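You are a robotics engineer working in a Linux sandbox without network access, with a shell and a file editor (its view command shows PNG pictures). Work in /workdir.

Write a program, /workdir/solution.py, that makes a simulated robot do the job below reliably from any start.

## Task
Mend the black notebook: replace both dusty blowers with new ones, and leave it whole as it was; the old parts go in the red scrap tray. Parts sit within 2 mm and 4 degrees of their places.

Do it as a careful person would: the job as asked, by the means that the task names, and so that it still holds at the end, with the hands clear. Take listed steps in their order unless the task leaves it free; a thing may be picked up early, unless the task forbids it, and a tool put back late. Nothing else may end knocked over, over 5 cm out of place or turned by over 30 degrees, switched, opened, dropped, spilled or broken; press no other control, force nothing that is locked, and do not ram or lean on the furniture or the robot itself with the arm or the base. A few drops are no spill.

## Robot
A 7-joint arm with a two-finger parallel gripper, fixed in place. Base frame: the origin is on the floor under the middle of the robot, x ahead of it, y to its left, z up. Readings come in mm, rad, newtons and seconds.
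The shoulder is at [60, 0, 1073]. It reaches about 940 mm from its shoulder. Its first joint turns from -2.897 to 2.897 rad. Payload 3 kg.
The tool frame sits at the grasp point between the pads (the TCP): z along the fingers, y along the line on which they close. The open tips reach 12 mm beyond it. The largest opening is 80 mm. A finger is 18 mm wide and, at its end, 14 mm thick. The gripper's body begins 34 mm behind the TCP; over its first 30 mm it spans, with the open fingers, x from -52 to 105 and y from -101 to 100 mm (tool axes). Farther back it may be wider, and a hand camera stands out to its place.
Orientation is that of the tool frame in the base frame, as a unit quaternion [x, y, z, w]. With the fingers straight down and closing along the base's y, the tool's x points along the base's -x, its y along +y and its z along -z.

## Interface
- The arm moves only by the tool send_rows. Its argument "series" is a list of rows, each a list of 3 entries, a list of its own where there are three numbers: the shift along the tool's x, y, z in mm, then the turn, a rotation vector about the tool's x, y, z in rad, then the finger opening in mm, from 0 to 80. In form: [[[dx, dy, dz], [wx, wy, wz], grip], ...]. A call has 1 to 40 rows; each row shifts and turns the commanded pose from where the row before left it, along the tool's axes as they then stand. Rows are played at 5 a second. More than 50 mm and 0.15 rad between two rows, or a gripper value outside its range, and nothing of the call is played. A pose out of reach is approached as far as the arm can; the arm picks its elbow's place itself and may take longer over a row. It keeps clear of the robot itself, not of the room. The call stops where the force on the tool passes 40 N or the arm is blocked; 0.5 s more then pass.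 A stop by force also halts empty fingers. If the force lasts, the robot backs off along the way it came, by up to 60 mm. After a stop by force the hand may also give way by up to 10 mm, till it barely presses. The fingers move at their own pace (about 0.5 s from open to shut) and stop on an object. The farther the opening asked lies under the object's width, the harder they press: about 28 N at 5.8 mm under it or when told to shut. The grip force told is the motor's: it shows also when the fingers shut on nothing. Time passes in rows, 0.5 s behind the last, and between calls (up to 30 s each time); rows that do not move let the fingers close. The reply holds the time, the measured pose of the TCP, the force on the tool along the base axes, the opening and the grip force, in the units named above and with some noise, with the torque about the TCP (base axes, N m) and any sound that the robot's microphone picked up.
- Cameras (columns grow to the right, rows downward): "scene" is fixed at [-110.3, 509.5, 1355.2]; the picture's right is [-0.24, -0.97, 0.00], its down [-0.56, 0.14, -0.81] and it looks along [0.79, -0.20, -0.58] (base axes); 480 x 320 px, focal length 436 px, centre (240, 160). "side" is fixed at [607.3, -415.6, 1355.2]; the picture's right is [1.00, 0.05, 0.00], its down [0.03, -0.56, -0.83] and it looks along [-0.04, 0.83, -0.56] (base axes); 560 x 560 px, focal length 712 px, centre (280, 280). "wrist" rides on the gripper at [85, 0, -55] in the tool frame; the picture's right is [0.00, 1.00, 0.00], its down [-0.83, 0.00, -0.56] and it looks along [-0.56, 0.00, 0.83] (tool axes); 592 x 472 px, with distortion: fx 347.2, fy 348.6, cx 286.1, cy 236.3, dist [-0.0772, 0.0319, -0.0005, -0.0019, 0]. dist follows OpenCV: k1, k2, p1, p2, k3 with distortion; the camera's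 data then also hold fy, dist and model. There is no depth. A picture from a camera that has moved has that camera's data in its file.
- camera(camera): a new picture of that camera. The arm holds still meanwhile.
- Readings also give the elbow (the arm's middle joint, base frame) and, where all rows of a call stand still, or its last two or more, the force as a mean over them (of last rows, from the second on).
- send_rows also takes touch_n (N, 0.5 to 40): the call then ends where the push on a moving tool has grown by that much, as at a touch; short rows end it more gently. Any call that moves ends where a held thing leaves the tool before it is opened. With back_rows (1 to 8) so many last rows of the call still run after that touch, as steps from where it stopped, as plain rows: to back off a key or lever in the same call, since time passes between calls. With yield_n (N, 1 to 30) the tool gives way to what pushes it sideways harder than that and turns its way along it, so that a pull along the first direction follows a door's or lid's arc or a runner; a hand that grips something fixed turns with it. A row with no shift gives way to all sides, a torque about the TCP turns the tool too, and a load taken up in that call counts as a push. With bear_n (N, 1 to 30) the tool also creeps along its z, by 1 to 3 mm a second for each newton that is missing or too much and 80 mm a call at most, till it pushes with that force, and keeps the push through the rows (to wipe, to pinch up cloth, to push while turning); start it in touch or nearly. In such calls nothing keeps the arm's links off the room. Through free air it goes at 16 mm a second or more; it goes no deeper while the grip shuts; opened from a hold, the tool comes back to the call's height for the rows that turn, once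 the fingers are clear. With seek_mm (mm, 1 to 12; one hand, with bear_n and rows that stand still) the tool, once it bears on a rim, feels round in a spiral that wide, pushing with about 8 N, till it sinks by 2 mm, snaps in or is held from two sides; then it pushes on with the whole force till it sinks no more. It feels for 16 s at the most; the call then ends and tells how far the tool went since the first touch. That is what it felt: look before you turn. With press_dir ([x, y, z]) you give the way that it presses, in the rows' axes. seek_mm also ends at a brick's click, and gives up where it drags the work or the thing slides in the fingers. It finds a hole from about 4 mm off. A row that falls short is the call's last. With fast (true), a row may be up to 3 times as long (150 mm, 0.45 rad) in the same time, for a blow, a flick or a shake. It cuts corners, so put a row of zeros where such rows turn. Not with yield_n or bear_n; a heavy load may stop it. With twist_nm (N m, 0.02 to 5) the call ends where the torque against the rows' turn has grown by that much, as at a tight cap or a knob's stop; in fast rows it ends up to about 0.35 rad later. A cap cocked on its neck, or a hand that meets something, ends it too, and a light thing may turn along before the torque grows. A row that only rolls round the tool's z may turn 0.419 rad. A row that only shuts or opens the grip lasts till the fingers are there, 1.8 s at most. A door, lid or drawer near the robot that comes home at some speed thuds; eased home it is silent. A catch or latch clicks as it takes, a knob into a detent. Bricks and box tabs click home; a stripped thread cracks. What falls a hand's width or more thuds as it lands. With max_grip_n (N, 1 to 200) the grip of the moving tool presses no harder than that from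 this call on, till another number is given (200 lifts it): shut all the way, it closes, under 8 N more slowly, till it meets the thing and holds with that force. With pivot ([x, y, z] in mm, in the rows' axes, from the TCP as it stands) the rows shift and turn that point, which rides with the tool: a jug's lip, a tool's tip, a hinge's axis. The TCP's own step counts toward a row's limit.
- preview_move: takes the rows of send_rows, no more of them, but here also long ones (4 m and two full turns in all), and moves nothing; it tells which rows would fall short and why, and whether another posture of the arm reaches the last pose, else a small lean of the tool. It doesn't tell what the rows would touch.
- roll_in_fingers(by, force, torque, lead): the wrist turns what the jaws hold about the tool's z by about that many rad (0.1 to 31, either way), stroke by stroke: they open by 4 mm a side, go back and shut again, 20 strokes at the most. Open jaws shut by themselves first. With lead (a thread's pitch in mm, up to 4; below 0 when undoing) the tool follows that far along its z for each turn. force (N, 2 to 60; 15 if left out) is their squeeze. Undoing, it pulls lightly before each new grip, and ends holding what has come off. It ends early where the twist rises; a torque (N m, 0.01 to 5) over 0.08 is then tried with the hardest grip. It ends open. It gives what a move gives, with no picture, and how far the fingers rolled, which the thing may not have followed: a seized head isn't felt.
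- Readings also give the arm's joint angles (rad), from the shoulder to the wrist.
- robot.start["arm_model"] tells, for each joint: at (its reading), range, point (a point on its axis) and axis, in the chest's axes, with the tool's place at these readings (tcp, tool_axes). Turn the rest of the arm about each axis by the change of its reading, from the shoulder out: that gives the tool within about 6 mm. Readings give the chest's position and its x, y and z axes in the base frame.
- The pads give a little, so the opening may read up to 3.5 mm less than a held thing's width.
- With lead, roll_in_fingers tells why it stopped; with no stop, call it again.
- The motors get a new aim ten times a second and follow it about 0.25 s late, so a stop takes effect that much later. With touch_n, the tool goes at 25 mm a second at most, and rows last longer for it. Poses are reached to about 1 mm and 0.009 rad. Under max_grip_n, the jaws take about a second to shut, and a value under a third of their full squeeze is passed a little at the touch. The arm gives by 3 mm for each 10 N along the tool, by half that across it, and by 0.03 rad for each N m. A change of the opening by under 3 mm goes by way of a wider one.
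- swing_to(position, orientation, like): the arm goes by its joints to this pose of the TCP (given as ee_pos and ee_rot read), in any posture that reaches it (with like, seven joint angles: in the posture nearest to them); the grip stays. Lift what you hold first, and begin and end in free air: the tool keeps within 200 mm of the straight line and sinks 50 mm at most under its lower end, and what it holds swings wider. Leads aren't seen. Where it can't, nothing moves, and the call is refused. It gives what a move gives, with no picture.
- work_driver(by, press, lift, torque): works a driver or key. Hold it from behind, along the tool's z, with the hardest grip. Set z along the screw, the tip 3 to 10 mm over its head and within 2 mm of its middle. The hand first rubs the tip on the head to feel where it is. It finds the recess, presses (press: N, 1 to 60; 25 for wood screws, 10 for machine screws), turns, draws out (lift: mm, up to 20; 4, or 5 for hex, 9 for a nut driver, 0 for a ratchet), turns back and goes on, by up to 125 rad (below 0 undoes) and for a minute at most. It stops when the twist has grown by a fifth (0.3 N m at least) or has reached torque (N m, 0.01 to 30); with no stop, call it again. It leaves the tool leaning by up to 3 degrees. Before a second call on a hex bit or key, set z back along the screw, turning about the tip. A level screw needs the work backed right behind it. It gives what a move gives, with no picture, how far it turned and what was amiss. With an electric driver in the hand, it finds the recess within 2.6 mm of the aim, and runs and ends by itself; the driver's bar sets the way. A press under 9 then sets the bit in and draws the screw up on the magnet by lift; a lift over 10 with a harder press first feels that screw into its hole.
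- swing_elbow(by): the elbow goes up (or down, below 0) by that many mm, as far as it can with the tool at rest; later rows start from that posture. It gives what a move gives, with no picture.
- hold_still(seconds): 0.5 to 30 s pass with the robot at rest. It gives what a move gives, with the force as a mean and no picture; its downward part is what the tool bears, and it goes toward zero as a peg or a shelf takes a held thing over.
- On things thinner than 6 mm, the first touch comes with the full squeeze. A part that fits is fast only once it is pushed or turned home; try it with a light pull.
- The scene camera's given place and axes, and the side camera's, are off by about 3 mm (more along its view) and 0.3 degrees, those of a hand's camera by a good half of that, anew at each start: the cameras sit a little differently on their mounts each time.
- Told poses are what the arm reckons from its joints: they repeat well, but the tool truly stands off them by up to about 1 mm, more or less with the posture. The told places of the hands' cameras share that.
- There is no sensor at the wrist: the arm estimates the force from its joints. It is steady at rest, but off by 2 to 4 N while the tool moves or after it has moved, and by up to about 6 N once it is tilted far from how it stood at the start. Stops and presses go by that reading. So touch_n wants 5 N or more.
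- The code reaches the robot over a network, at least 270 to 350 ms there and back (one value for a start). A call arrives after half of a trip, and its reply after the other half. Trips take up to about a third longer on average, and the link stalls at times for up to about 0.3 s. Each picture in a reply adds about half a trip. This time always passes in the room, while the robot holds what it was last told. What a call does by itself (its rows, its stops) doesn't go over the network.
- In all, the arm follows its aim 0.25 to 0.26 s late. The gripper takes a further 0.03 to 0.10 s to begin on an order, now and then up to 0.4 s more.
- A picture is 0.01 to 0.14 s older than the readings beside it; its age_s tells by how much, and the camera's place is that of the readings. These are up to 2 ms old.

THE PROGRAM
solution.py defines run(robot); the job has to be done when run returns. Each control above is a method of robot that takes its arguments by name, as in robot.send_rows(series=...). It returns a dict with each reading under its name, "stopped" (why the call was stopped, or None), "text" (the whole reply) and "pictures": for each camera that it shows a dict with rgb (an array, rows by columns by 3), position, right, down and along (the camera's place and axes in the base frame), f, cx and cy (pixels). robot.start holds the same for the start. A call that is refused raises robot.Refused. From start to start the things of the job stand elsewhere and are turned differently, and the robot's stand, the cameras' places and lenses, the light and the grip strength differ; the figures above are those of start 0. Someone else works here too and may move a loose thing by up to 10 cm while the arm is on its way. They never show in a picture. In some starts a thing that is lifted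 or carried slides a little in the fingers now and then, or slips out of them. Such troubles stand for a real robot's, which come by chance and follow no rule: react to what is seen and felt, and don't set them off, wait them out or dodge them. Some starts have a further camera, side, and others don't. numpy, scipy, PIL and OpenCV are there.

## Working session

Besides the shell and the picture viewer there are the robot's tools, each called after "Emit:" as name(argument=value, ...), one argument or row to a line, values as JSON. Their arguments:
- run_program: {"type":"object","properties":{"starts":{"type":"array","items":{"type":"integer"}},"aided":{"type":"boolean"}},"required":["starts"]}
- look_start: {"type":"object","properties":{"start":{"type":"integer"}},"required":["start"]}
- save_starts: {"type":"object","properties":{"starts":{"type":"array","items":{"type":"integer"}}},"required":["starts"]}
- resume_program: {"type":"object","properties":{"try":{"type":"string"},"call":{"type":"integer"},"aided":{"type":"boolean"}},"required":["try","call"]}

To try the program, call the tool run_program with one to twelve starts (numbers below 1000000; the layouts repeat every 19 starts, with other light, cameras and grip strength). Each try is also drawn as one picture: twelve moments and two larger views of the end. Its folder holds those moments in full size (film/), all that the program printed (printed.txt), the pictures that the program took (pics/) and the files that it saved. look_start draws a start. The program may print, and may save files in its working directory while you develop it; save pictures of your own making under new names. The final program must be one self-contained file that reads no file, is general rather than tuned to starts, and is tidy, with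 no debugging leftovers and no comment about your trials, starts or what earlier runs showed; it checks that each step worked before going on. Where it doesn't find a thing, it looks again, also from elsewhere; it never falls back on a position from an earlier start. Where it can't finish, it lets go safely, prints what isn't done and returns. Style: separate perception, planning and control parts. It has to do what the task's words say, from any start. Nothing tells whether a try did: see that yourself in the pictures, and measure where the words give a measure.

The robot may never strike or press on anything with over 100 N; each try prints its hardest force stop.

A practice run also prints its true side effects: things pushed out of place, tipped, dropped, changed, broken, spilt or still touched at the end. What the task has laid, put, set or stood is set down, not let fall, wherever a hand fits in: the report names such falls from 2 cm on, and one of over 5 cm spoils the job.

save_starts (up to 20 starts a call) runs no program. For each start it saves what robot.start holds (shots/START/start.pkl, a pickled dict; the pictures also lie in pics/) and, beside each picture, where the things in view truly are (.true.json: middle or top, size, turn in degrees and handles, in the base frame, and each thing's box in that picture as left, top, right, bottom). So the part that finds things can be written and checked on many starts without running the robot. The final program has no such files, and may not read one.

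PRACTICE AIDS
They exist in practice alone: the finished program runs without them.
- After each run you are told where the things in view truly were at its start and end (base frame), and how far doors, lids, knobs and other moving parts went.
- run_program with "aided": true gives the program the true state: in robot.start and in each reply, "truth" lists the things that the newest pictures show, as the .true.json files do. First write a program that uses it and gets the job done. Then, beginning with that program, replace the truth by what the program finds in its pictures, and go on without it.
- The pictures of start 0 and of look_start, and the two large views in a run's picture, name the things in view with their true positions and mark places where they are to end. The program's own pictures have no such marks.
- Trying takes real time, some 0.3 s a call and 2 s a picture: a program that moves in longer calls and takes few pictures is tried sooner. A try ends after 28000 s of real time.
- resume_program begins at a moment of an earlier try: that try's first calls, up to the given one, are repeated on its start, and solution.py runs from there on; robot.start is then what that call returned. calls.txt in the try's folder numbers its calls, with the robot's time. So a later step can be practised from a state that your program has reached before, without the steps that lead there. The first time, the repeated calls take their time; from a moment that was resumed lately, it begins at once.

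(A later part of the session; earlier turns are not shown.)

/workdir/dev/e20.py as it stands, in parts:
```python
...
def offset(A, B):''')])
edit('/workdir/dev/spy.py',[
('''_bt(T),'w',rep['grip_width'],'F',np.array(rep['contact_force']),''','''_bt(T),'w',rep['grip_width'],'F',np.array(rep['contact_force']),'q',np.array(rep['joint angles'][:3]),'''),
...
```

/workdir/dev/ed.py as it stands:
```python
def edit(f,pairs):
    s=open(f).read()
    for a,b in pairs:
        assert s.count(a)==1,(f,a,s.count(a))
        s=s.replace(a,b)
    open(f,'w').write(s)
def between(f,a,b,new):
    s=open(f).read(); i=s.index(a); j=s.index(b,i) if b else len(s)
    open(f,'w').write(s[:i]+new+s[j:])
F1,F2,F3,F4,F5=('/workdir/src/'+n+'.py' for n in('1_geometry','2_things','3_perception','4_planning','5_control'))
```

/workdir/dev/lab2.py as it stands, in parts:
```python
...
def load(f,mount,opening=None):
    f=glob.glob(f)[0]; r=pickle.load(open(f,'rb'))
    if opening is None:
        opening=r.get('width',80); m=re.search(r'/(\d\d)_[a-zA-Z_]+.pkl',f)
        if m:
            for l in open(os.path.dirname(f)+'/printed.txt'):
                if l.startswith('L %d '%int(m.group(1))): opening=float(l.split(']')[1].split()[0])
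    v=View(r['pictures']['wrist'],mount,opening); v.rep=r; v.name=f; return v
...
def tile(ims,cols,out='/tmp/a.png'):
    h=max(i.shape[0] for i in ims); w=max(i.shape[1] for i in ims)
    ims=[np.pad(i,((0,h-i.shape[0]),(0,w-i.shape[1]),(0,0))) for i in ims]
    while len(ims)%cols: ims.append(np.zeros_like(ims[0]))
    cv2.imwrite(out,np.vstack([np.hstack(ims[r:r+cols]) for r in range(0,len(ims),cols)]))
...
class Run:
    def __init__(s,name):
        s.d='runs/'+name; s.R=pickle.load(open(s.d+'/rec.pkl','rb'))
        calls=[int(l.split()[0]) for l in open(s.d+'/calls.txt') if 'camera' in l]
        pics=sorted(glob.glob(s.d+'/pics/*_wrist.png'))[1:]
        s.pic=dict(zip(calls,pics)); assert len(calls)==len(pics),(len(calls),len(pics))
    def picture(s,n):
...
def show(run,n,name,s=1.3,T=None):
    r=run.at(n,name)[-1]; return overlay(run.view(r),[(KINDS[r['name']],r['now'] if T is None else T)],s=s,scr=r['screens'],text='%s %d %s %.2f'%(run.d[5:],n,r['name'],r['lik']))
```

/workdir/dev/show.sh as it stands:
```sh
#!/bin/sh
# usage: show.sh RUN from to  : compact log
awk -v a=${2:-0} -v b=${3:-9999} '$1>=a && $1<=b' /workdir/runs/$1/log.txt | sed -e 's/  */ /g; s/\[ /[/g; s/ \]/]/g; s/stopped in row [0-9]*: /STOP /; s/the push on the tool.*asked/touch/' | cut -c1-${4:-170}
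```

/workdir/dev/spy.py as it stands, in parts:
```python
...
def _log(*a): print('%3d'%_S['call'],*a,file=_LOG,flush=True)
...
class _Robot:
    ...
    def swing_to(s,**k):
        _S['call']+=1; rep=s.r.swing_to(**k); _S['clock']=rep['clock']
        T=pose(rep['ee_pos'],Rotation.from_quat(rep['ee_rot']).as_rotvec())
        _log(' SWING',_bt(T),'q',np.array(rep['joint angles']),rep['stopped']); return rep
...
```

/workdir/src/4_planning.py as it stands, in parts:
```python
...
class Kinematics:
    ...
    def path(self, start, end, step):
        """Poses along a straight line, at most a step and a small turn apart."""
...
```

Emit:
run_program(
  starts=[20,22,23,27,29,30,31,32],
)

```text
start 20: the program ran to its end; ended at 671 s after 338 calls; force stops 0; side effects: none; picture: runs/021_start20/film.png
truly, at the start (base frame, mm): new blower middle [470.0, 655.0, 744.0], turned 0.0 degrees; new blower middle [570.0, 655.0, 744.0], turned 0.0 degrees; bottom cover middle [230.0, 595.0, 765.0], turned 0.0 degrees; scrap top [520.0, 520.0, 738.0], turned 0.0 degrees
truly, at the end (base frame, mm): new blower middle [140.0, 638.0, 750.0], turned 0.0 degrees; new blower middle [336.0, 637.0, 750.0], turned 0.0 degrees; bottom cover middle [238.0, 595.0, 765.0], turned 0.0 degrees; dusty blower middle [477.0, 520.0, 743.0], turned 0.0 degrees; dusty blower middle [562.0, 519.0, 743.0], turned 0.0 degrees; scrap top [520.0, 520.0, 738.0], turned 0.0 degrees; red scrap tray middle [520.0, 520.0, 746.0], turned 0.0 degrees; blue work board middle [345.0, 585.0, 729.0], turned 0.0 degrees; black notebook middle [238.0, 598.0, 748.0], turned 0.0 degrees; solid state drive middle [800.0, 570.0, 727.0], turned -2.0 degrees; laptop battery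 middle [840.0, 480.0, 728.0], turned 1.0 degrees; computer mouse middle [509.0, 854.0, 741.0], turned -4.0 degrees
truly, parts that move: laptop lid turns from 0 (shut) to 130 (open) degrees: -0 at the start, -0 to -0 on the way, -0 at the end
setbacks ['40 dropped cover', '76 dropped heat pipe', '110 dropped dusty blower', '163 dropped new blower', '239 dropped heat pipe', '248 the fingers met something at the heat pipe', '254 the fingers met something at the heat pipe', '295 dropped cover', '307 the cover was not where it had been']

start 22: the program ran to its end; ended at 1046 s after 512 calls; force stops 2, the hardest at 40 N; side effects: none; picture: runs/021_start22/film.png
truly, at the start (base frame, mm): new blower middle [583.0, 202.0, 744.0], turned -45.0 degrees; new blower middle [654.0, 131.0, 744.0], turned -45.0 degrees; bottom cover middle [371.0, 329.0, 765.0], turned -45.0 degrees; scrap top [523.0, 71.0, 738.0], turned -45.0 degrees; red scrap tray middle [523.0, 71.0, 746.0], turned -45.0 degrees; solid state drive middle [757.0, -92.0, 727.0], turned -47.0 degrees; laptop battery middle [721.0, -184.0, 728.0], turned -44.0 degrees; blue work board middle [445.0, 241.0, 729.0], turned -45.0 degrees; blue parts tray middle [803.0, -201.0, 729.0], turned -45.0 degrees
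truly, at the end (base frame, mm): new blower middle [331.0, 428.0, 750.0], turned -45.0 degrees; new blower middle [470.0, 289.0, 750.0], turned -45.0 degrees; bottom cover middle [371.0, 329.0, 765.0], turned -45.0 degrees; dusty blower middle [492.0, 103.0, 743.0], turned -46.0 degrees; dusty blower middle [553.0, 40.0, 743.0], turned -45.0 degrees; scrap top [523.0, 71.0, 738.0], turned -45.0 degrees; red scrap tray middle [523.0, 71.0, 746.0], turned -45.0 degrees; blue work board middle [445.0, 241.0, 729.0], turned -45.0 degrees; solid state drive middle [757.0, -92.0, 727.0], turned -47.0 degrees; black notebook middle [373.0, 331.0, 748.0], turned -45.0 degrees; laptop battery middle [721.0, -184.0, 728.0], turned -44.0 degrees; computer mouse middle [752.0, 315.0, 741.0], turned -49.0 degrees
truly, parts that move: laptop lid turns from 0 (shut) to 130 (open) degrees: -0 at the start, -0 to -0 on the way, -0 at the end
setbacks ['43 dropped cover', '76 a part slipped out of the fingers', '112 dropped dusty blower', '146 dropped dusty blower', '162 the dusty blower was not where it had been', '180 the fingers met something at the dusty blower', '193 the dusty blower slid in the fingers', '221 the fingers met something at the dusty blower', '224 the dusty blower was not where it had been', '265 dropped new blower', '305 dropped new blower', '343 dropped heat pipe', '379 the heat pipe did not go into its seat', '425 dropped cover', '460 a part slipped out of the fingers', '477 a part slipped out of the fingers']

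start 23: the program ran to its end; ended at 1391 s after 459 calls; force stops 0; side effects: none; picture: runs/021_start23/film.png
truly, at the start (base frame, mm): new blower middle [420.0, 605.0, 744.0], turned 0.0 degrees; new blower middle [520.0, 605.0, 744.0], turned 0.0 degrees; bottom cover middle [180.0, 545.0, 765.0], turned 0.0 degrees; scrap top [470.0, 470.0, 738.0], turned 0.0 degrees; red scrap tray middle [470.0, 470.0, 746.0], turned 0.0 degrees
truly, at the end (base frame, mm): new blower middle [82.0, 587.0, 750.0], turned 0.0 degrees; new blower middle [278.0, 587.0, 750.0], turned 0.0 degrees; heat pipe middle [-15.0, 523.0, 752.0], turned -66.0 degrees; bottom cover middle [-260.0, 505.0, 726.0], turned 0.0 degrees; dusty blower middle [428.0, 470.0, 743.0], turned 0.0 degrees; dusty blower middle [512.0, 469.0, 743.0], turned 0.0 degrees; scrap top [470.0, 470.0, 738.0], turned 0.0 degrees; blue work board middle [295.0, 535.0, 729.0], turned 0.0 degrees; black notebook middle [180.0, 548.0, 748.0], turned 0.0 degrees; red scrap tray middle [470.0, 470.0, 746.0], turned 0.0 degrees; notebook leaflet middle [180.0, 800.0, 857.0], turned 0.0 degrees; computer mouse middle [459.0, 804.0, 741.0], turned -4.0 degrees
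truly, parts that move: laptop lid turns from 0 (shut) to 130 (open) degrees: -0 at the start, -0 to -0 on the way, -0 at the end
Stopped: the heat pipe was not found. Not done: put the heat pipe back; put the cover back; check the scrap tray.
setbacks ['44 dropped cover', '57 a part slipped out of the fingers', '93 dropped heat pipe', '128 dropped dusty blower', '166 dropped dusty blower', '201 dropped new blower', '212 the fingers met something at the new blower', '248 dropped new blower', '285 dropped heat pipe', '297 the fingers do not hold the heat pipe', '324 the heat pipe was not found', '342 the heat pipe was not found', '368 the heat pipe was not found', '386 the heat pipe was not found', '404 the heat pipe was not found', '422 the heat pipe was not found', '440 the heat pipe was not found', '458 the heat pipe was not found']

start 27: the program ran to its end; ended at 713 s after 344 calls; force stops 0; side effects: none; picture: runs/021_start27/film.png
truly, at the start (base frame, mm): new blower middle [505.0, -270.0, 744.0], turned -90.0 degrees; new blower middle [505.0, -370.0, 744.0], turned -90.0 degrees; bottom cover middle [445.0, -30.0, 765.0], turned -90.0 degrees; scrap top [370.0, -320.0, 738.0], turned -90.0 degrees; red scrap tray middle [370.0, -320.0, 746.0], turned -90.0 degrees; blue work board middle [435.0, -145.0, 729.0], turned -90.0 degrees; black notebook middle [448.0, -30.0, 748.0], turned -90.0 degrees; computer mouse middle [704.0, -309.0, 741.0], turned -94.0 degrees
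truly, at the end (base frame, mm): new blower middle [486.0, 67.0, 750.0], turned -90.0 degrees; new blower middle [485.0, -129.0, 750.0], turned -90.0 degrees; bottom cover middle [443.0, -31.0, 765.0], turned -90.0 degrees; dusty blower middle [370.0, -278.0, 743.0], turned -90.0 degrees; dusty blower middle [370.0, -363.0, 743.0], turned -89.0 degrees; scrap top [370.0, -320.0, 738.0], turned -90.0 degrees; red scrap tray middle [370.0, -320.0, 746.0], turned -90.0 degrees; blue work board middle [435.0, -145.0, 729.0], turned -90.0 degrees; solid state drive middle [420.0, -600.0, 727.0], turned -92.0 degrees; black notebook middle [446.0, -31.0, 748.0], turned -90.0 degrees; laptop battery middle [330.0, -640.0, 728.0], turned -89.0 degrees; computer mouse middle [704.0, -309.0, 741.0], turned -94.0 degrees
truly, parts that move: laptop lid turns from 0 (shut) to 130 (open) degrees: -0 at the start, -0 to -0 on the way, -0 at the end
setbacks ['40 dropped cover', '94 dropped dusty blower', '132 dropped dusty blower', '188 dropped new blower', '225 dropped heat pipe', '280 dropped cover', '310 the cover was not where it had been']

start 29: the program ran to its end; ended at 137 s after 56 calls; force stops 0; side effects: none; picture: runs/021_start29/film.png
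truly, at the start (base frame, mm): new blower middle [370.0, 555.0, 744.0], turned 0.0 degrees; new blower middle [470.0, 555.0, 744.0], turned 0.0 degrees; bottom cover middle [130.0, 495.0, 765.0], turned 0.0 degrees; scrap top [420.0, 420.0, 738.0], turned 0.0 degrees; black notebook middle [130.0, 498.0, 748.0], turned 0.0 degrees
truly, at the end (base frame, mm): new blower middle [370.0, 555.0, 744.0], turned 0.0 degrees; new blower middle [470.0, 555.0, 744.0], turned 0.0 degrees; heat pipe middle [130.0, 551.0, 751.0], turned 0.0 degrees; bottom cover middle [-224.0, 464.0, 726.0], turned 0.0 degrees; dusty blower middle [32.0, 537.0, 750.0], turned 0.0 degrees; dusty blower middle [228.0, 537.0, 750.0], turned 0.0 degrees; scrap top [420.0, 420.0, 738.0], turned 0.0 degrees; dropper cap middle [-388.0, 793.0, 789.0], turned 90.0 degrees; oil bottle middle [-388.0, 793.0, 755.0], turned 90.0 degrees; black notebook middle [130.0, 498.0, 748.0], turned 0.0 degrees
Stopped: the arm was stopped (stopped in row 2: the arm was blocked (arm near the robot's body); the commanded pose is now the measured one). Not done: take the cover off; look into the notebook; take the heat pipe out; scrap the first dusty blower; scrap the second dusty blower; fit the first new blower; fit the second new blower; put the heat pipe back; put the cover back; check the scrap tray.
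setbacks ['44 dropped cover', '47 the arm was stopped (stopped in row 7: the arm was blocked (', '48 the arm was stopped (stopped in row 5: the arm was blocked (', '49 the arm was stopped (stopped in row 3: the arm was blocked (', '50 the arm was stopped (stopped in row 2: the arm was blocked (', '51 the arm was stopped (stopped in row 2: the arm was blocked (', '52 the arm was stopped (stopped in row 2: the arm was blocked (', '53 the arm was stopped (stopped in row 2: the arm was blocked (', '54 the arm was stopped (stopped in row 3: the arm was blocked (', '55 the arm was stopped (stopped in row 2: the arm was blocked (']

start 30: the program ran to its end; ended at 410 s after 171 calls; force stops 0; side effects: none; picture: runs/021_start30/film.png
truly, at the start (base frame, mm): new blower middle [470.0, 605.0, 744.0], turned 0.0 degrees; new blower middle [570.0, 605.0, 744.0], turned 0.0 degrees; bottom cover middle [230.0, 545.0, 765.0], turned 0.0 degrees; scrap top [520.0, 470.0, 738.0], turned 0.0 degrees; red scrap tray middle [520.0, 470.0, 746.0], turned 0.0 degrees; blue work board middle [345.0, 535.0, 729.0], turned 0.0 degrees; black notebook middle [230.0, 548.0, 748.0], turned 0.0 degrees
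truly, at the end (base frame, mm): new blower middle [471.0, 605.0, 744.0], turned -4.0 degrees; new blower middle [570.0, 605.0, 744.0], turned 0.0 degrees; heat pipe middle [0.0, 504.0, 726.0], turned -90.0 degrees; bottom cover middle [-210.0, 505.0, 726.0], turned 0.0 degrees; dusty blower middle [474.0, 474.0, 743.0], turned -1.0 degrees; dusty blower middle [395.0, 560.0, 754.0], turned 0.0 degrees; scrap top [520.0, 470.0, 738.0], turned 0.0 degrees; blue work board middle [345.0, 535.0, 729.0], turned 0.0 degrees; red scrap tray middle [520.0, 470.0, 746.0], turned 0.0 degrees; computer mouse middle [509.0, 804.0, 741.0], turned -4.0 degrees; black notebook middle [230.0, 547.0, 748.0], turned 0.0 degrees; notebook leaflet middle [224.0, 811.0, 857.0], turned -3.0 degrees; solid state drive middle [800.0, 520.0, 727.0], turned -2.0 degrees
truly, parts that move: laptop lid turns from 0 (shut) to 130 (open) degrees: -0 at the start, -0 to -0 on the way, -0 at the end
Stopped: the dusty blower was not where it had been. Not done: scrap the second dusty blower; fit the first new blower; fit the second new blower; put the heat pipe back; put the cover back; check the scrap tray.
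setbacks ['63 dropped heat pipe', '115 dropped dusty blower', '121 the dusty blower was not where it had been', '127 the dusty blower was not where it had been', '133 the dusty blower was not where it had been', '137 the dusty blower was not where it had been', '145 the dusty blower was not where it had been', '152 the dusty blower was not where it had been', '156 the dusty blower was not where it had been', '167 the fingers met something at the dusty blower', '170 the dusty blower was not where it had been']

start 31: the program ran to its end; ended at 680 s after 329 calls; force stops 0; side effects: none; picture: runs/021_start31/film.png
truly, at the start (base frame, mm): new blower middle [370.0, 655.0, 744.0], turned 0.0 degrees; new blower middle [470.0, 655.0, 744.0], turned 0.0 degrees; bottom cover middle [130.0, 595.0, 765.0], turned 0.0 degrees; scrap top [420.0, 520.0, 738.0], turned 0.0 degrees; black notebook middle [130.0, 598.0, 748.0], turned 0.0 degrees; blue work board middle [245.0, 585.0, 729.0], turned 0.0 degrees; red scrap tray middle [420.0, 520.0, 746.0], turned 0.0 degrees
truly, at the end (base frame, mm): new blower middle [32.0, 636.0, 750.0], turned 0.0 degrees; new blower middle [228.0, 636.0, 750.0], turned 0.0 degrees; bottom cover middle [130.0, 595.0, 766.0], turned 0.0 degrees; dusty blower middle [378.0, 520.0, 743.0], turned 0.0 degrees; dusty blower middle [462.0, 520.0, 743.0], turned 0.0 degrees; scrap top [420.0, 520.0, 738.0], turned 0.0 degrees; red scrap tray middle [420.0, 520.0, 746.0], turned 0.0 degrees; blue work board middle [245.0, 585.0, 729.0], turned 0.0 degrees; solid state drive middle [700.0, 570.0, 727.0], turned -2.0 degrees; black notebook middle [130.0, 597.0, 748.0], turned 0.0 degrees; laptop battery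 middle [740.0, 480.0, 728.0], turned 1.0 degrees; computer mouse middle [409.0, 854.0, 741.0], turned -4.0 degrees
truly, parts that move: laptop lid turns from 0 (shut) to 130 (open) degrees: -0 at the start, -0 to -0 on the way, -0 at the end
setbacks ['37 dropped cover', '74 dropped heat pipe', '108 dropped dusty blower', '182 dropped new blower', '222 dropped heat pipe', '259 the cover slid in the fingers', '260 a part slipped out of the fingers', '279 dropped cover']

start 32: the program ran to its end; ended at 662 s after 323 calls; force stops 0; side effects: none; picture: runs/021_start32/film.png
truly, at the start (base frame, mm): new blower middle [370.0, 555.0, 744.0], turned 0.0 degrees; new blower middle [470.0, 555.0, 744.0], turned 0.0 degrees; bottom cover middle [130.0, 495.0, 765.0], turned 0.0 degrees; scrap top [420.0, 420.0, 738.0], turned 0.0 degrees; black notebook middle [130.0, 498.0, 748.0], turned 0.0 degrees; blue work board middle [245.0, 485.0, 729.0], turned 0.0 degrees; notebook leaflet middle [117.0, 778.0, 857.0], turned -3.0 degrees
truly, at the end (base frame, mm): new blower middle [32.0, 537.0, 750.0], turned 0.0 degrees; new blower middle [228.0, 537.0, 750.0], turned 0.0 degrees; bottom cover middle [130.0, 495.0, 765.0], turned 0.0 degrees; dusty blower middle [379.0, 420.0, 743.0], turned 0.0 degrees; dusty blower middle [462.0, 420.0, 743.0], turned 0.0 degrees; scrap top [420.0, 420.0, 738.0], turned 0.0 degrees; red scrap tray middle [420.0, 420.0, 746.0], turned 0.0 degrees; blue work board middle [245.0, 485.0, 729.0], turned 0.0 degrees; solid state drive middle [700.0, 470.0, 727.0], turned -2.0 degrees; black notebook middle [130.0, 498.0, 748.0], turned 0.0 degrees; laptop battery middle [740.0, 380.0, 728.0],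 turned 1.0 degrees; computer mouse middle [409.0, 754.0, 741.0], turned -4.0 degrees
truly, parts that move: laptop lid turns from 0 (shut) to 130 (open) degrees: -0 at the start, -0 to -0 on the way, -0 at the end
setbacks ['45 dropped cover', '99 dropped dusty blower', '152 dropped new blower', '190 dropped new blower', '227 dropped heat pipe', '274 dropped cover', '291 a part slipped out of the fingers']
```

```bash
cd /workdir; dev/show.sh 021_start29 22 56 230 | grep -v max_grip | head -48
```

```text
 22 mv 3 [-314.1 -180.4 230.9 -89.9 0.1] w 79.9 F [-1.8 1.4 -0.3] q [0.5 1.2 1.9] 
 24 mv 3 [-379.5 -98.6 230.9 -89.9 0.2] w 79.9 F [-0.9 0.6 -2.3] q [0.8 1.1 1.7] 
 25 NOTFOUND scrap tray 3.0s
 25 NOTFOUND new blower 3.6s
 25 NOTFOUND new blower 3.1s
 26 mv 3 [-314.5 -180.7 231.1 -89.9 0.3] w 79.9 F [-1.4 -0.4 -0.1] q [0.5 1.2 1.9] 
 28 mv 16 [302.5 -98. 229.6 -89.8 0.4] w 79.9 F [-0.7 1.3 0.2] q [-0.5 1.4 1.8] 
 29 mv 4 [205. -201.9 230.4 -89.9 0.1] w 79.9 F [0.9 0.6 -1.9] q [-0.8 1.4 1.9] 
 30 SWING [203.3 -202.2 230. -90. 0.2] q [1.4 -0.4 -0.6 2.6 -0.3 0.9 -0.5] None
 31 mv 4 [301.3 -99.2 230.5 -90. 0.3] w 79.9 F [-1.7 0.9 0.9] q [1.5 0.1 -0.6] 
 32 FOUND scrap tray 0.96 [290.2 -74.7 -3.7 0. 0.] 3.4s
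 32 FOUND new blower 0.94 [340.2 59.2 -9.1 -0.4 0.9] 3.6s
 32 FOUND new blower 0.93 [240.8 58.5 -8.3 -0.7 1.4] 3.3s
 32 STEP lay_aside t=80
 32 PLAN cover lack 0.0 cost 0.27 from [0. 0. 13.3 -0. 0.] to [-440. -40. -25.7 -0. 0.] 0.0s
 33 mv 13 [-0.1 -0.5 118.5 0.1 0.2] w 51.0 F [1.7 1.4 0.1] q [1.7 0.2 -0.3] 
 34 SEE cover 0.87 [0. -0. -0.1 -0. 0.1] d [0. -0. -0.1 0.9 -0.2 -0.2] 
 35 mv 9 {'touch_n': 12} [0.5 -0.9 37.2 0. 0.2] w 51.0 F [-0.6 1.3 -0.9] q [1.7 0.4 -0.2] 
 36 SEE cover 0.87 [0.1 0.2 -0. 0. 0.1] d [0.1 0.2 0.1 0.4 0.8 0.2] 
 37 mv 11 {'touch_n': 7} [0.6 0. 13. 0. 0.2] w 51.0 F [-0.8 1.7 -0.6] q [1.7 0.5 -0.2] 
 39 mv 4 [0.5 0.2 20.9 0. 0.2] w 43.5 F [-0.2 -0.7 -2.2] q [1.7 0.4 -0.2] heard: pop 
 40 SEE cover 0.79 [-0.1 -0.1 7.7 0. 0.2] d [0.1 -0.3 -0.2 2. 0.3 0.4] 
 41 mv 26 [-352.8 -31.7 1.5 0. 0.2] w 43.5 F [-1. 2. -1.5] q [2.3 0.6 -0.1] 
 42 mv 2 [-381.5 -34.4 1. 0. 0.1] w 49.7 F [-0.7 0.9 -1.4] q [2.3 0.6 -0.1] 
 42 DROP cover [-381.8 -34.6 -12.3 0. 0.1]
 43 mv 1 [-381.4 -34.3 13.6 0. 0.1] w 49.7 F [-2.4 1.1 -1.4] q [2.3 0.6 -0.1] 
 44 SETBACK dropped cover
 46 mv 4 [-381.1 -34.7 53.7 0. 0.1] w 0.0 F [-1.3 1. -0.6] q [2.3 0.5 -0.1] 
 47 mv 13 [-382. -39.9 89.5 -37.6 0.3] w 79.9 F [-0.8 0.5 0.2] q [2.2 0.4 -0.] STOP the arm was blocked (arm near the robot's body); the commanded pose is n
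 47 SETBACK the arm was stopped (STOP the arm was blocked (arm near the robot's body); the commanded pose is now the measured one)
 48 mv 8 [-381.7 -42.8 108.7 -58.8 0.3] w 79.9 F [0.3 1.7 -1.2] q [2.2 0.3 -0.] STOP the arm was blocked (arm near the robot's body); the commanded pose is n
 48 SETBACK the arm was stopped (STOP the arm was blocked (arm near the robot's body); the commanded pose is now the measured one)
 49 mv 5 [-381.5 -43. 112.8 -63.2 0.3] w 79.9 F [0.5 0.8 0.9] q [2.2 0.3 -0.] STOP the arm was blocked (arm near the robot's body); the commanded pose is n
 49 SETBACK the arm was stopped (STOP the arm was blocked (arm near the robot's body); the commanded pose is now the measured one)
 50 mv 4 [-381.5 -43.2 115.8 -65.9 0.3] w 79.9 F [-0.6 1. -0.5] q [2.2 0.3 -0.] STOP the arm was blocked (arm near the robot's body); the commanded pose is n
 50 SETBACK the arm was stopped (STOP the arm was blocked (arm near the robot's body); the commanded pose is now the measured one)
 51 mv 4 [-381.6 -43.6 117.3 -68.1 0.3] w 79.9 F [0.3 2. -0.6] q [2.2 0.3 -0.] STOP the arm was blocked (arm near the robot's body); the commanded pose is n
 51 SETBACK the arm was stopped (STOP the arm was blocked (arm near the robot's body); the commanded pose is now the measured one)
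 52 mv 3 [-381.6 -43.7 117.7 -68.9 0.3] w 79.9 F [-0.1 1.1 -0.7] q [2.2 0.3 -0.] STOP the arm was blocked (arm near the robot's body); the commanded pose is n
 52 SETBACK the arm was stopped (STOP the arm was blocked (arm near the robot's body); the commanded pose is now the measured one)
 53 mv 3 [-381.7 -43.8 119. -70.7 0.3] w 79.9 F [0.6 1. 1.2] q [2.2 0.3 -0.] STOP the arm was blocked (arm near the robot's body); the commanded pose is n
 53 SETBACK the arm was stopped (STOP the arm was blocked (arm near the robot's body); the commanded pose is now the measured one)
 54 mv 3 [-381.3 -44.9 124.1 -76.4 0.4] w 79.9 F [1.3 1.3 1.3] q [2.2 0.3 -0.] STOP the arm was blocked (arm near the robot's body); the commanded pose is n
 54 SETBACK the arm was stopped (STOP the arm was blocked (arm near the robot's body); the commanded pose is now the measured one)
 55 mv 2 [-381.4 -44.9 124.5 -77. 0.2] w 79.9 F [0.1 1.3 -0.7] q [2.2 0.3 -0.] STOP the arm was blocked (arm near the robot's body); the commanded pose is n
 55 SETBACK the arm was stopped (STOP the arm was blocked (arm near the robot's body); the commanded pose is now the measured one)
 56 mv 2 [-380.8 -45.5 199.5 -77. 0.2] w 79.9 F [-0.4 1.1 -2.2] q [2.2 0.1 0.] 
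```

```bash
cd /workdir && dev/show.sh 021_start30 111 171 170 | grep -v "max_grip" | sed 's/ q \[.*\]//' | head -90
```

```text
111 SEE dusty blower 0.84 [97.8 40.6 1.5 0.1 0.3] d [-0.1 -0.3 0.3 -0.6 -3.9 -0.2] dust 1.30
112 mv 7 [161.6 8.9 29.8 -0.1 0.3] w 52.7 F [-1.9 0.8 -1.] 
113 mv 2 [186.9 -3.9 29.9 -0.1 0.3] w 59.8 F [-0.7 0.4 -3.] 
113 DROP dusty blower [186.9 -3.5 24.5 0.2 0.4]
114 mv 1 [187.6 -4.4 42.1 -0.2 0.2] w 59.8 F [0.2 0.7 -1.4] 
115 SETBACK dropped dusty blower
117 mv 4 [187.4 -4.4 81.6 -0.2 0.] w 0.0 F [-0.1 0.2 -3.] 
118 mv 13 [188. -3.7 100.5 -90.1 0.2] w 79.9 F [-0.9 -1. -2.4] 
119 FOUND dusty blower 0.75 [242.6 81.9 -32. 88.4 2.7] 1.8s
119 PLAN dusty blower lack 0.0 cost 0.11 from [242.4 82. -26.6 -91.6 2.7] to [328.3 -75.1 -7.5 -90. 0.] 0.0s
120 mv 3 [242.4 81.4 38.9 -91.4 0.2] w 60.9 F [-1.7 -0.9 -1.] 
121 NOT dusty blower 0.00 [242.6 81.9 -32. 88.4 2.7] d [0. 0. 0. 0. 0. 0.] 
121 NOT dusty blower 0.00 [242.6 81.9 -32. 88.4 2.7] d [0. 0. 0. 0. 0. 0.] 
121 SETBACK the dusty blower was not where it had been
122 mv 2 [243.4 82.3 99.5 -90. 0.1] w 79.9 F [-1.3 -0.5 -2.2] 
123 NOTFOUND dusty blower 4.5s
124 mv 3 [243.3 36.9 209.1 -90. 0.1] w 79.9 F [0.8 -0.3 -1.8] 
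125 FOUND dusty blower 0.57 [168.8 14.8 0.4 -1. 3.8] 4.1s
125 PLAN dusty blower lack 0.0 cost 0.18 from [168.7 14.4 5.8 -91. 3.8] to [328.3 -75.1 -7.5 -90. 0.] 0.0s
126 mv 4 [168.9 13.3 70.7 -91.2 3.9] w 60.9 F [0.9 -1.3 0.1] 
127 NOT dusty blower 0.29 [168.8 14.8 0.4 -1. 3.8] d [0. 0. 0. 0. 0. 0.] 
127 NOT dusty blower 0.39 [168.8 14.8 0.4 -1. 3.8] d [0. 0. 0. 0. 0. 0.] 
127 SETBACK the dusty blower was not where it had been
128 mv 1 [169.6 13.7 100.1 -89.6 0.2] w 79.9 F [1.4 -1. -1.2] 
129 FOUND dusty blower 0.86 [244.5 77.9 -30.1 -0.6 0.8] 1.7s
129 PLAN dusty blower lack 24.0 cost 0.40 from [244.4 77.9 -22.2 -90.6 0.8] to [328.3 -75.1 -5. -90. 0.] 2.6s
129 PLAN dusty blower lack 0.0 cost 0.56 from [-640. -40. -25.6 -90. 0.] to [328.3 -75.1 -7.5 -90. 0.] 0.0s
129 PLAN dusty blower lack 100.0 cost 0.83 from [244.5 77.9 -24.7 89.4 0.8] to [-640. -40. -25.6 -0. 0.] 0.6s
130 mv 3 [244.6 77.6 43.1 -90.6 0.3] w 60.9 F [-1.5 -0.6 -2.5] 
131 NOT dusty blower 0.00 [244.5 77.9 -30.1 -0.6 0.8] d [0. 0. 0. 0. 0. 0.] 
131 SEE dusty blower 0.63 [244.6 69.9 -28.5 -3.1 14.] d [0.1 -8. 1.6 237.4 -50.8 -37.9] dust nan
131 PLAN dusty blower lack 21.4 cost 1.19 from [244.7 83.9 -17.8 -93.5 7.3] to [344.4 -75.1 -5.8 180. 20.] 3.2s
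131 PLAN dusty blower lack 0.0 cost 0.56 from [-640. -40. -25.6 -90. 0.] to [328.3 -75.1 -7.5 -90. 0.] 0.0s
131 PLAN dusty blower lack 40.2 cost 1.36 from [244. 68.1 -20.9 -3.1 14.] to [-640. -40. -23.1 -90. 0.] 0.7s
132 mv 2 [246. 83.7 46.1 -93.7 7.4] w 60.9 F [-0.6 -0.5 -0.9] 
133 NOT dusty blower 0.47 [244.6 69.9 -28.5 -3.1 14.] d [0. 0. 0. 0. 0. 0.] 
133 NOT dusty blower 0.00 [244.6 69.9 -28.5 -3.1 14.] d [0. 0. 0. 0. 0. 0.] 
133 SETBACK the dusty blower was not where it had been
134 mv 2 [244. 69.4 99.5 -89.8 0.3] w 79.9 F [0. -0.7 -1.5] 
135 FOUND dusty blower 0.58 [356.1 67.4 -33.8 -0.4 0.7] 4.5s
135 PLAN dusty blower lack 26.6 cost 0.73 from [356.1 59.1 -26.2 -90.4 10.6] to [328.3 -83.3 -5.2 -90. 10.] 2.3s
135 PLAN dusty blower lack 0.0 cost 0.56 from [-640. -40. -25.6 -90. 0.] to [328.3 -75.1 -7.5 -90. 0.] 0.0s
135 PLAN dusty blower lack 26.8 cost 1.53 from [348. 67.3 -26.1 -0.5 9.8] to [-640. -31.8 -23.3 -90. 10.] 0.6s
136 mv 4 [356. 59.8 39.7 -90.3 9.8] w 60.9 F [-0.3 -2.2 -0.5] 
137 NOT dusty blower 0.37 [356.1 67.4 -33.8 -0.4 0.7] d [0. 0. 0. 0. 0. 0.] 
137 NOT dusty blower 0.36 [356.1 67.4 -33.8 -0.4 0.7] d [0. 0. 0. 0. 0. 0.] 
137 SETBACK the dusty blower was not where it had been
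138 mv 2 [337.4 44.4 99.7 -90.3 0.2] w 79.9 F [-1.5 -0.3 -2.6] 
139 NOTFOUND dusty blower 5.1s
140 mv 3 [356.7 22.3 209.1 -89.8 0.] w 79.9 F [-1.6 0.1 -0.4] 
141 NOTFOUND dusty blower 4.5s
142 mv 13 [362.9 21.1 209.8 0. 0.2] w 79.9 F [-0.9 0. -0.2] 
143 FOUND dusty blower 0.60 [231.3 58.8 -40.8 -90.5 0.3] 4.7s
143 PLAN dusty blower lack 2.9 cost 0.53 from [231.3 58.8 -32.9 -0.5 0.3] to [328.3 -75.1 -5. -0. 0.] 2.7s
143 PLAN dusty blower lack 0.0 cost 0.56 from [-640. -40. -25.6 -90. 0.] to [328.3 -75.1 -7.5 -90. 0.] 0.0s
143 PLAN dusty blower lack 2.9 cost 0.81 from [231.3 58.8 -32.9 -0.5 0.3] to [-640. -40. -23.1 -0. 0.] 0.7s
144 mv 6 [231.8 57.6 32.2 -0.3 0.3] w 60.9 F [-1.2 -0.8 0.] 
145 NOT dusty blower 0.00 [231.3 58.8 -40.8 -90.5 0.3] d [0. 0. 0. 0. 0. 0.] 
145 NOT dusty blower 0.00 [231.3 58.8 -40.8 -90.5 0.3] d [0. 0. 0. 0. 0. 0.] 
145 SETBACK the dusty blower was not where it had been
146 mv 2 [231.4 57.7 85.5 -0.3 0.2] w 60.9 F [-0.3 -0.2 -2.5] 
147 mv 13 [231.9 57.8 99.8 -90.1 0.2] w 79.9 F [-0.8 0.7 -4.1] 
148 FOUND dusty blower 0.65 [248. 74.8 -32.8 0.2 0.6] 4.9s
148 PLAN dusty blower lack 26.7 cost 0.40 from [248.1 74.8 -24.9 -89.8 0.6] to [328.3 -75.1 -5. -90. 0.] 2.8s
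148 PLAN dusty blower lack 0.0 cost 0.56 from [-640. -40. -25.6 -90. 0.] to [328.3 -75.1 -7.5 -90. 0.] 0.0s
148 PLAN dusty blower lack 100.0 cost 0.83 from [248. 74.8 -27.4 90.2 0.6] to [-640. -40. -25.6 -0. 0.] 0.6s
149 mv 2 [248.4 74.3 40.6 -89.6 0.3] w 60.9 F [1.4 -0.8 -0.9] 
150 NOT dusty blower 0.00 [248. 74.8 -32.8 0.2 0.6] d [0. 0. 0. 0. 0. 0.] 
150 SEE dusty blower 0.61 [245. 74.5 -33.8 -2.3 16.9] d [-3. -0.3 -1.1 291.9 -52.5 -35.4] dust nan
150 PLAN dusty blower lack 24.7 cost 1.13 from [245.1 87.8 -22.3 -92.4 3.8] to [344.4 -75.1 -5.8 180. 20.] 3.3s
150 PLAN dusty blower lack 0.0 cost 0.56 from [-640. -40. -25.6 -90. 0.] to [328.3 -75.1 -7.5 -90. 0.] 0.0s
150 PLAN dusty blower lack 60.1 cost 1.41 from [244.6 72.2 -26.3 -2.3 16.9] to [-640. -40. -23.1 -90. 0.] 0.8s
151 mv 1 [245.1 87.6 42.3 -92.2 3.6] w 60.9 F [0.2 -1.3 -2.3] 
152 NOT dusty blower 0.00 [245. 74.5 -33.8 -2.3 16.9] d [0. 0. 0. 0. 0. 0.] 
152 NOT dusty blower 0.00 [245. 74.5 -33.8 -2.3 16.9] d [0. 0. 0. 0. 0. 0.] 
152 SETBACK the dusty blower was not where it had been
153 mv 2 [245.2 74.4 99.6 -90. 0.2] w 79.9 F [-1. -1.1 -1.7] 
154 FOUND dusty blower 0.59 [355.3 65.3 -32.4 89.8 1.] 3.9s
154 PLAN dusty blower lack 25.2 cost 0.73 from [355.3 57.1 -24.8 -90.1 10.9] to [328.3 -83.3 -5.2 -90. 10.] 2.4s
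154 PLAN dusty blower lack 0.0 cost 0.56 from [-640. -40. -25.6 -90. 0.] to [328.3 -75.1 -7.5 -90. 0.] 0.0s
154 PLAN dusty blower lack 25.2 cost 1.70 from [355.3 57.1 -24.8 -90.1 10.9] to [-640. -31.8 -23.3 90. 10.] 0.6s
155 mv 4 [355.8 56. 39.9 -90.4 9.8] w 60.9 F [0. -1.8 -2.2] 
156 NOT dusty blower 0.34 [355.3 65.3 -32.4 89.8 1.] d [0. 0. 0. 0. 0. 0.] 
156 NOT dusty blower 0.43 [355.3 65.3 -32.4 89.8 1.] d [0. 0. 0. 0. 0. 0.] 
156 SETBACK the dusty blower was not where it had been
157 mv 2 [336. 41.1 99.4 -90. 0.3] w 79.9 F [0. 0.2 -2.] 
158 NOTFOUND dusty blower 4.8s
159 mv 3 [355.6 20.7 209.1 -89.8 0.1] w 79.9 F [0. -1.4 -2.8] 
160 FOUND dusty blower 0.84 [230. 70.8 -30.5 89.8 0.4] 1.5s
160 PLAN dusty blower lack 25.5 cost 0.40 from [229.9 70.8 -22.6 -90.2 0.4] to [328.3 -75.1 -5. -90. 0.] 2.6s
```

```bash
cd /workdir && cat > dev/v1.py <<'E'
from lab2 import *
r=Run('021_start30')
a=[show(r,n,'dusty',1.1) for n in (119,125,127,129)]
tile(a,2)
E
python3 dev/v1.py; dev/show.sh 021_start29 0 24 230 | grep -v max_grip | cut -c1-150
```

```text
 0 STEP find_notebook t=0
 1 mv 11 [146.2 431.1 1049.8 -101.4 0.2] w 79.9 F [-1.3 2.1 0.6] q [1.3 -0.3 0.1] 
 3 mv 4 [-0.1 -19.9 140.3 -90.2 0.2] w 79.9 F [1. 0.6 -1.2] q [1.3 0.1 0.1] 
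 5 mv 3 [79.9 -20.1 99.7 -90. 0.4] w 79.9 F [-1.3 0.4 -0.1] q [1.3 0.2 -0.] 
 7 mv 4 [-79.5 -20.5 100.4 -89.8 0.3] w 79.9 F [0.5 0.8 -0.7] q [1.5 0.2 0.1] 
 9 mv 13 [-39.6 0. 100.1 179.8 0.3] w 79.9 F [-0.5 1.5 -0.9] q [1.6 0.2 -0.1] 
 11 mv 25 [40.3 0.1 99.8 0.5 0.3] w 79.9 F [-1.5 0.6 -0.1] q [1.1 0.2 0.3] 
 12 CALIB misfit 0.34 [-0.8 0.9 0.8 -0. 2.2 -2.3]
 13 mv 2 [0.4 -0.1 116.9 -0.1 0.2] w 51.0 F [0.3 1.3 -0.8] q [1.1 0.2 0.3] 
 14 SEE cover 0.86 [0.3 -0.1 -0. -0. 0.1] d [0.3 -0.1 -0. 1.1 -0.6 -0.2] 
 15 mv 9 {'touch_n': 12} [0.5 -0.2 35.9 0. 0.2] w 51.0 F [0.6 1.3 0.1] q [1.2 0.4 0.2] 
 16 SEE cover 0.87 [0.5 -0.2 -0.3 -0. 0.1] d [0.2 -0.1 -0.2 0.1 0.7 -0.3] 
 17 mv 23 {'touch_n': 6} [0.4 0.5 10.6 0. 0.2] w 51.0 F [-2.5 0.6 1.1] q [1.2 0.5 0.2] STOP the force on the tool changed by as much as was asked; the
 18 SEE cover 0.77 [0.1 -0.1 -0.3 -0. 0.1] d [-0.4 0.1 -0. 0.3 0.1 0.2] 
 19 mv 3 [0.1 -0.1 30.5 0. 0.2] w 51.0 F [-1.5 1.4 -0.4] q [1.2 0.4 0.2] 
 19 MOUNT dz 1.21 [-0.8 0.3 1.8 -0. 2.2 -2.3] bias [0.5 0.1 -0.]
 19 STEP survey t=40
 20 mv 1 [0.3 -0.1 36.6 0. 0.2] w 51.0 F [-0.1 2.3 0.5] q [1.2 0.4 0.2] 
 21 mv 13 [-378.3 -97.6 231. -89.9 0.2] w 79.9 F [-0.5 -1. -0.3] q [0.6 0.3 1.7] 
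 22 mv 3 [-314.1 -180.4 230.9 -89.9 0.1] w 79.9 F [-1.8 1.4 -0.3] q [0.5 1.2 1.9] 
 24 mv 3 [-379.5 -98.6 230.9 -89.9 0.2] w 79.9 F [-0.9 0.6 -2.3] q [0.8 1.1 1.7] Traceback (most recent call last):
  File "/workdir/dev/v1.py", line 3, in <module>
    a=[show(r,n,'dusty',1.1) for n in (119,125,127,129)]
       ~~~~^^^^^^^^^^^^^^^^^
  File "/workdir/dev/lab2.py", line 59, in show
    r=run.at(n,name)[-1]; return overlay(run.view(r),[(KINDS[r['name']],r['now'] if T is None else T)],s=s,scr=r['screens'],text='%s %d %s %.2f'%(run.d[5:],n,r['name'],r['lik']))
                                         ~~~~~~~~^^^
  File "/workdir/dev/lab2.py", line 53, in view
    def view(s,r): return View(s.picture(r['pic']),r['mount'],r['width'])
                               ~~~~~~~~~^^^^^^^^^^
  File "/workdir/dev/lab2.py", line 52, in picture
    f=s.pic[n]; p=json.load(open(f[:-4]+'.json')); p['rgb']=cv2.imread(f)[:,:,::-1].copy(); return p
      ~~~~~^^^
KeyError: 119
```

View /tmp/a.png

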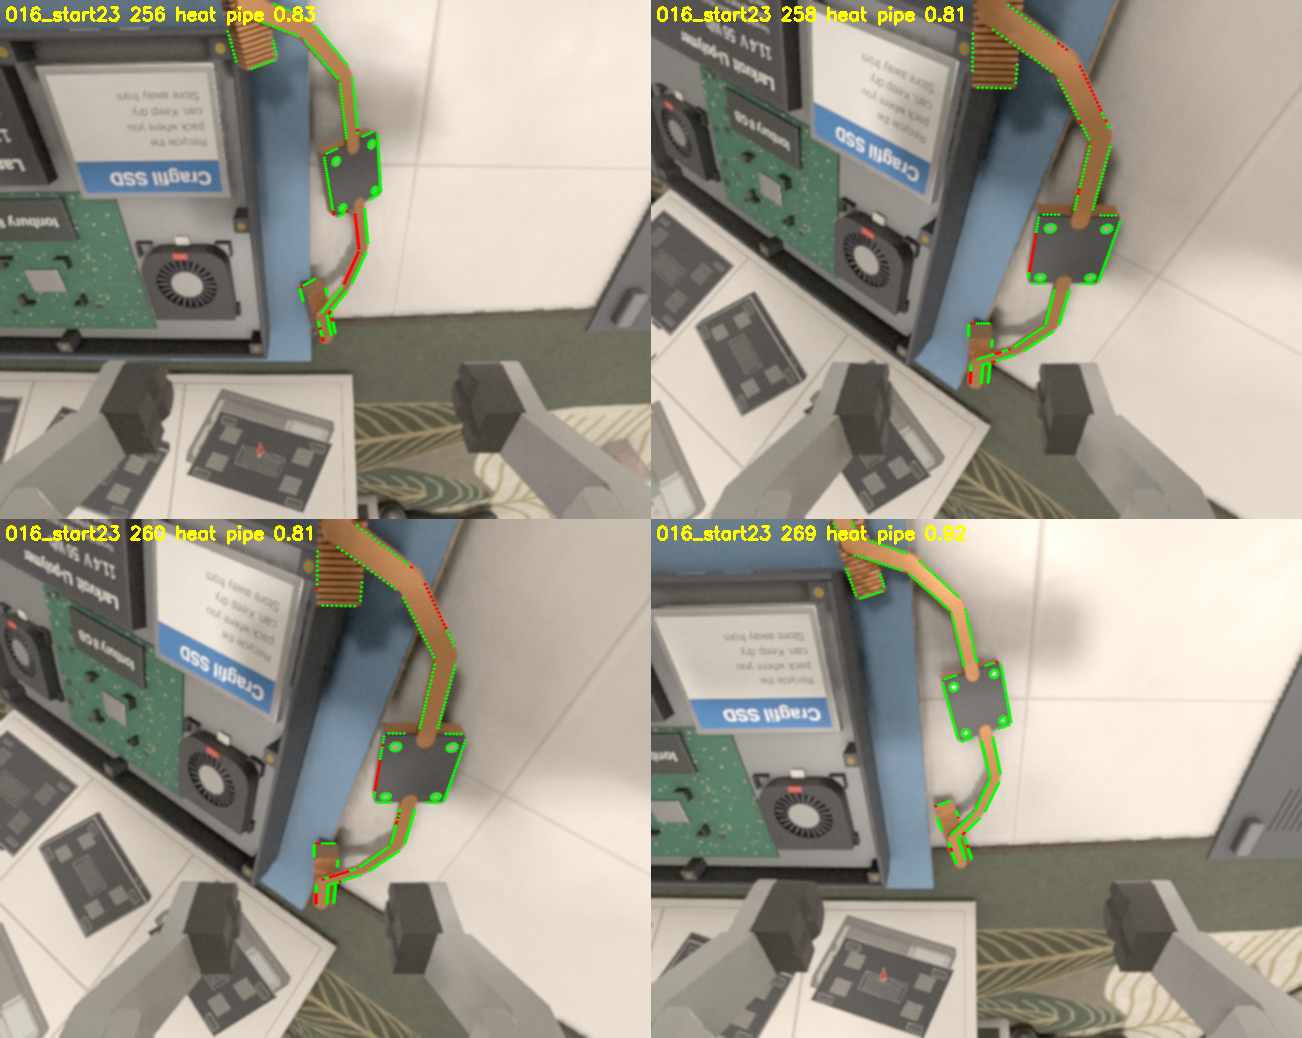

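```bash
cd /workdir && python3 - <<'E'
import sys; sys.path.insert(0,'dev')
from ed import *
edit('/workdir/dev/spy.py',[("""        _S['call']+=1; rep=s.r.swing_to(**k); _S['clock']=rep['clock']
""","""        try: rep=s.r.swing_to(**k)
        except s.Refused as e: _log(' SWING refused',str(e)[:200]); raise
        _S['call']+=1; _S['clock']=rep['clock']
""")])
edit('/workdir/dev/lab2.py',[("""        s.pic=dict(zip(calls,pics));""","""        late=[r['pic'] for r in s.R][-25:]; k=max(range(6),key=lambda k:sum(n-k in calls for n in late)); s.shift=k
        s.pic=dict(zip([c+k for c in calls],pics));""")])
E
python3 dev/v1.py
```

```text
(no output)
```

View /tmp/a.png

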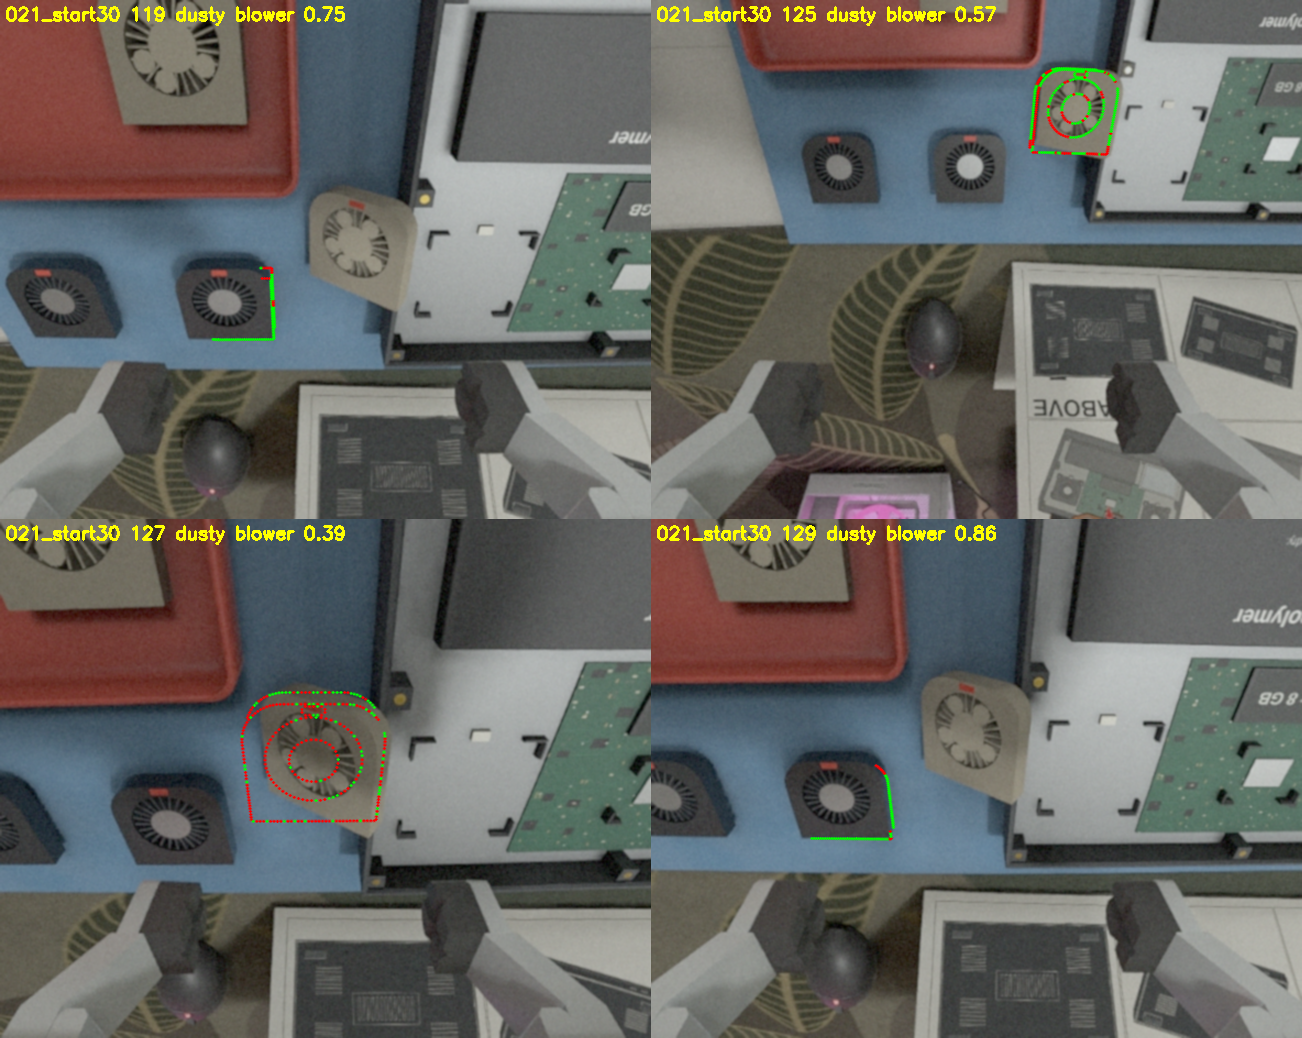

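```bash
cd /workdir && for s in 29 32 31 20 23 22 27 30; do python3 -c "
import json,glob
for c in ('scene','side'):
  for f in glob.glob('runs/021_start$s/pics/000_%s.json'%c):
    d=json.load(open(f)); print($s,c,d['position'],end=' ')
print()"; done; python3 - <<'E'
import pickle
st=pickle.load(open('/workdir/shots/10/start.pkl','rb'))
print(st.keys()); print(st['text'][:1500])
E
```

```text
29 scene [940.8, 20.9, 1664.8] 29 side [1623.5, -388.7, 2111.4] 
32 scene [847.8, -36.8, 1753.4] 32 side [1561.6, -616.3, 2053.9] 
31 scene [766.4, 196.5, 1413.8] 31 side [-385.7, 455.5, 1414.0] 
20 scene [-378.0, 308.2, 1394.2] 20 side [801.2, 163.3, 1597.7] 
23 scene [831.0, 100.4, 1445.5] 23 side [-327.5, 321.3, 1445.5] 
22 scene [-459.0, 525.6, 1585.9] 22 side [452.1, -423.7, 1397.4] 
27 scene [-9.8, 547.2, 1729.1] 27 side [747.0, 306.5, 1478.9] 
30 scene [-472.3, 206.8, 1680.2] 30 side [893.7, 252.0, 1445.8] 
dict_keys(['stopped', 'text', 'clock', 'ee_pos', 'ee_rot', 'contact_force', 'moment', 'grip_width', 'gripper_force', 'joint angles', 'elbow', 'chest position', 'chest axes', 'pictures', 'arm_model'])
clock: 0.0
ee_pos: [461.4, 316.6, 1032.7]
ee_rot: [-0.001, 1.0, -0.001, 0.0]
contact_force: [0.0, 0.0, 0.0]
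moment: [0.0, 0.0, 0.0]
grip_width: 79.9
gripper_force: 0.0
joint angles: [0.654, -0.065, 0.012, 2.25, 0.0, 0.956, 0.667]
elbow: [109.0, 38.9, 1394.0]
chest position: [0.0, -0.1, 1073.0]
chest axes: [[1.0, 0.0, 0.0], [0.0, 1.0, 0.0], [0.0, 0.0, 1.0]]
```

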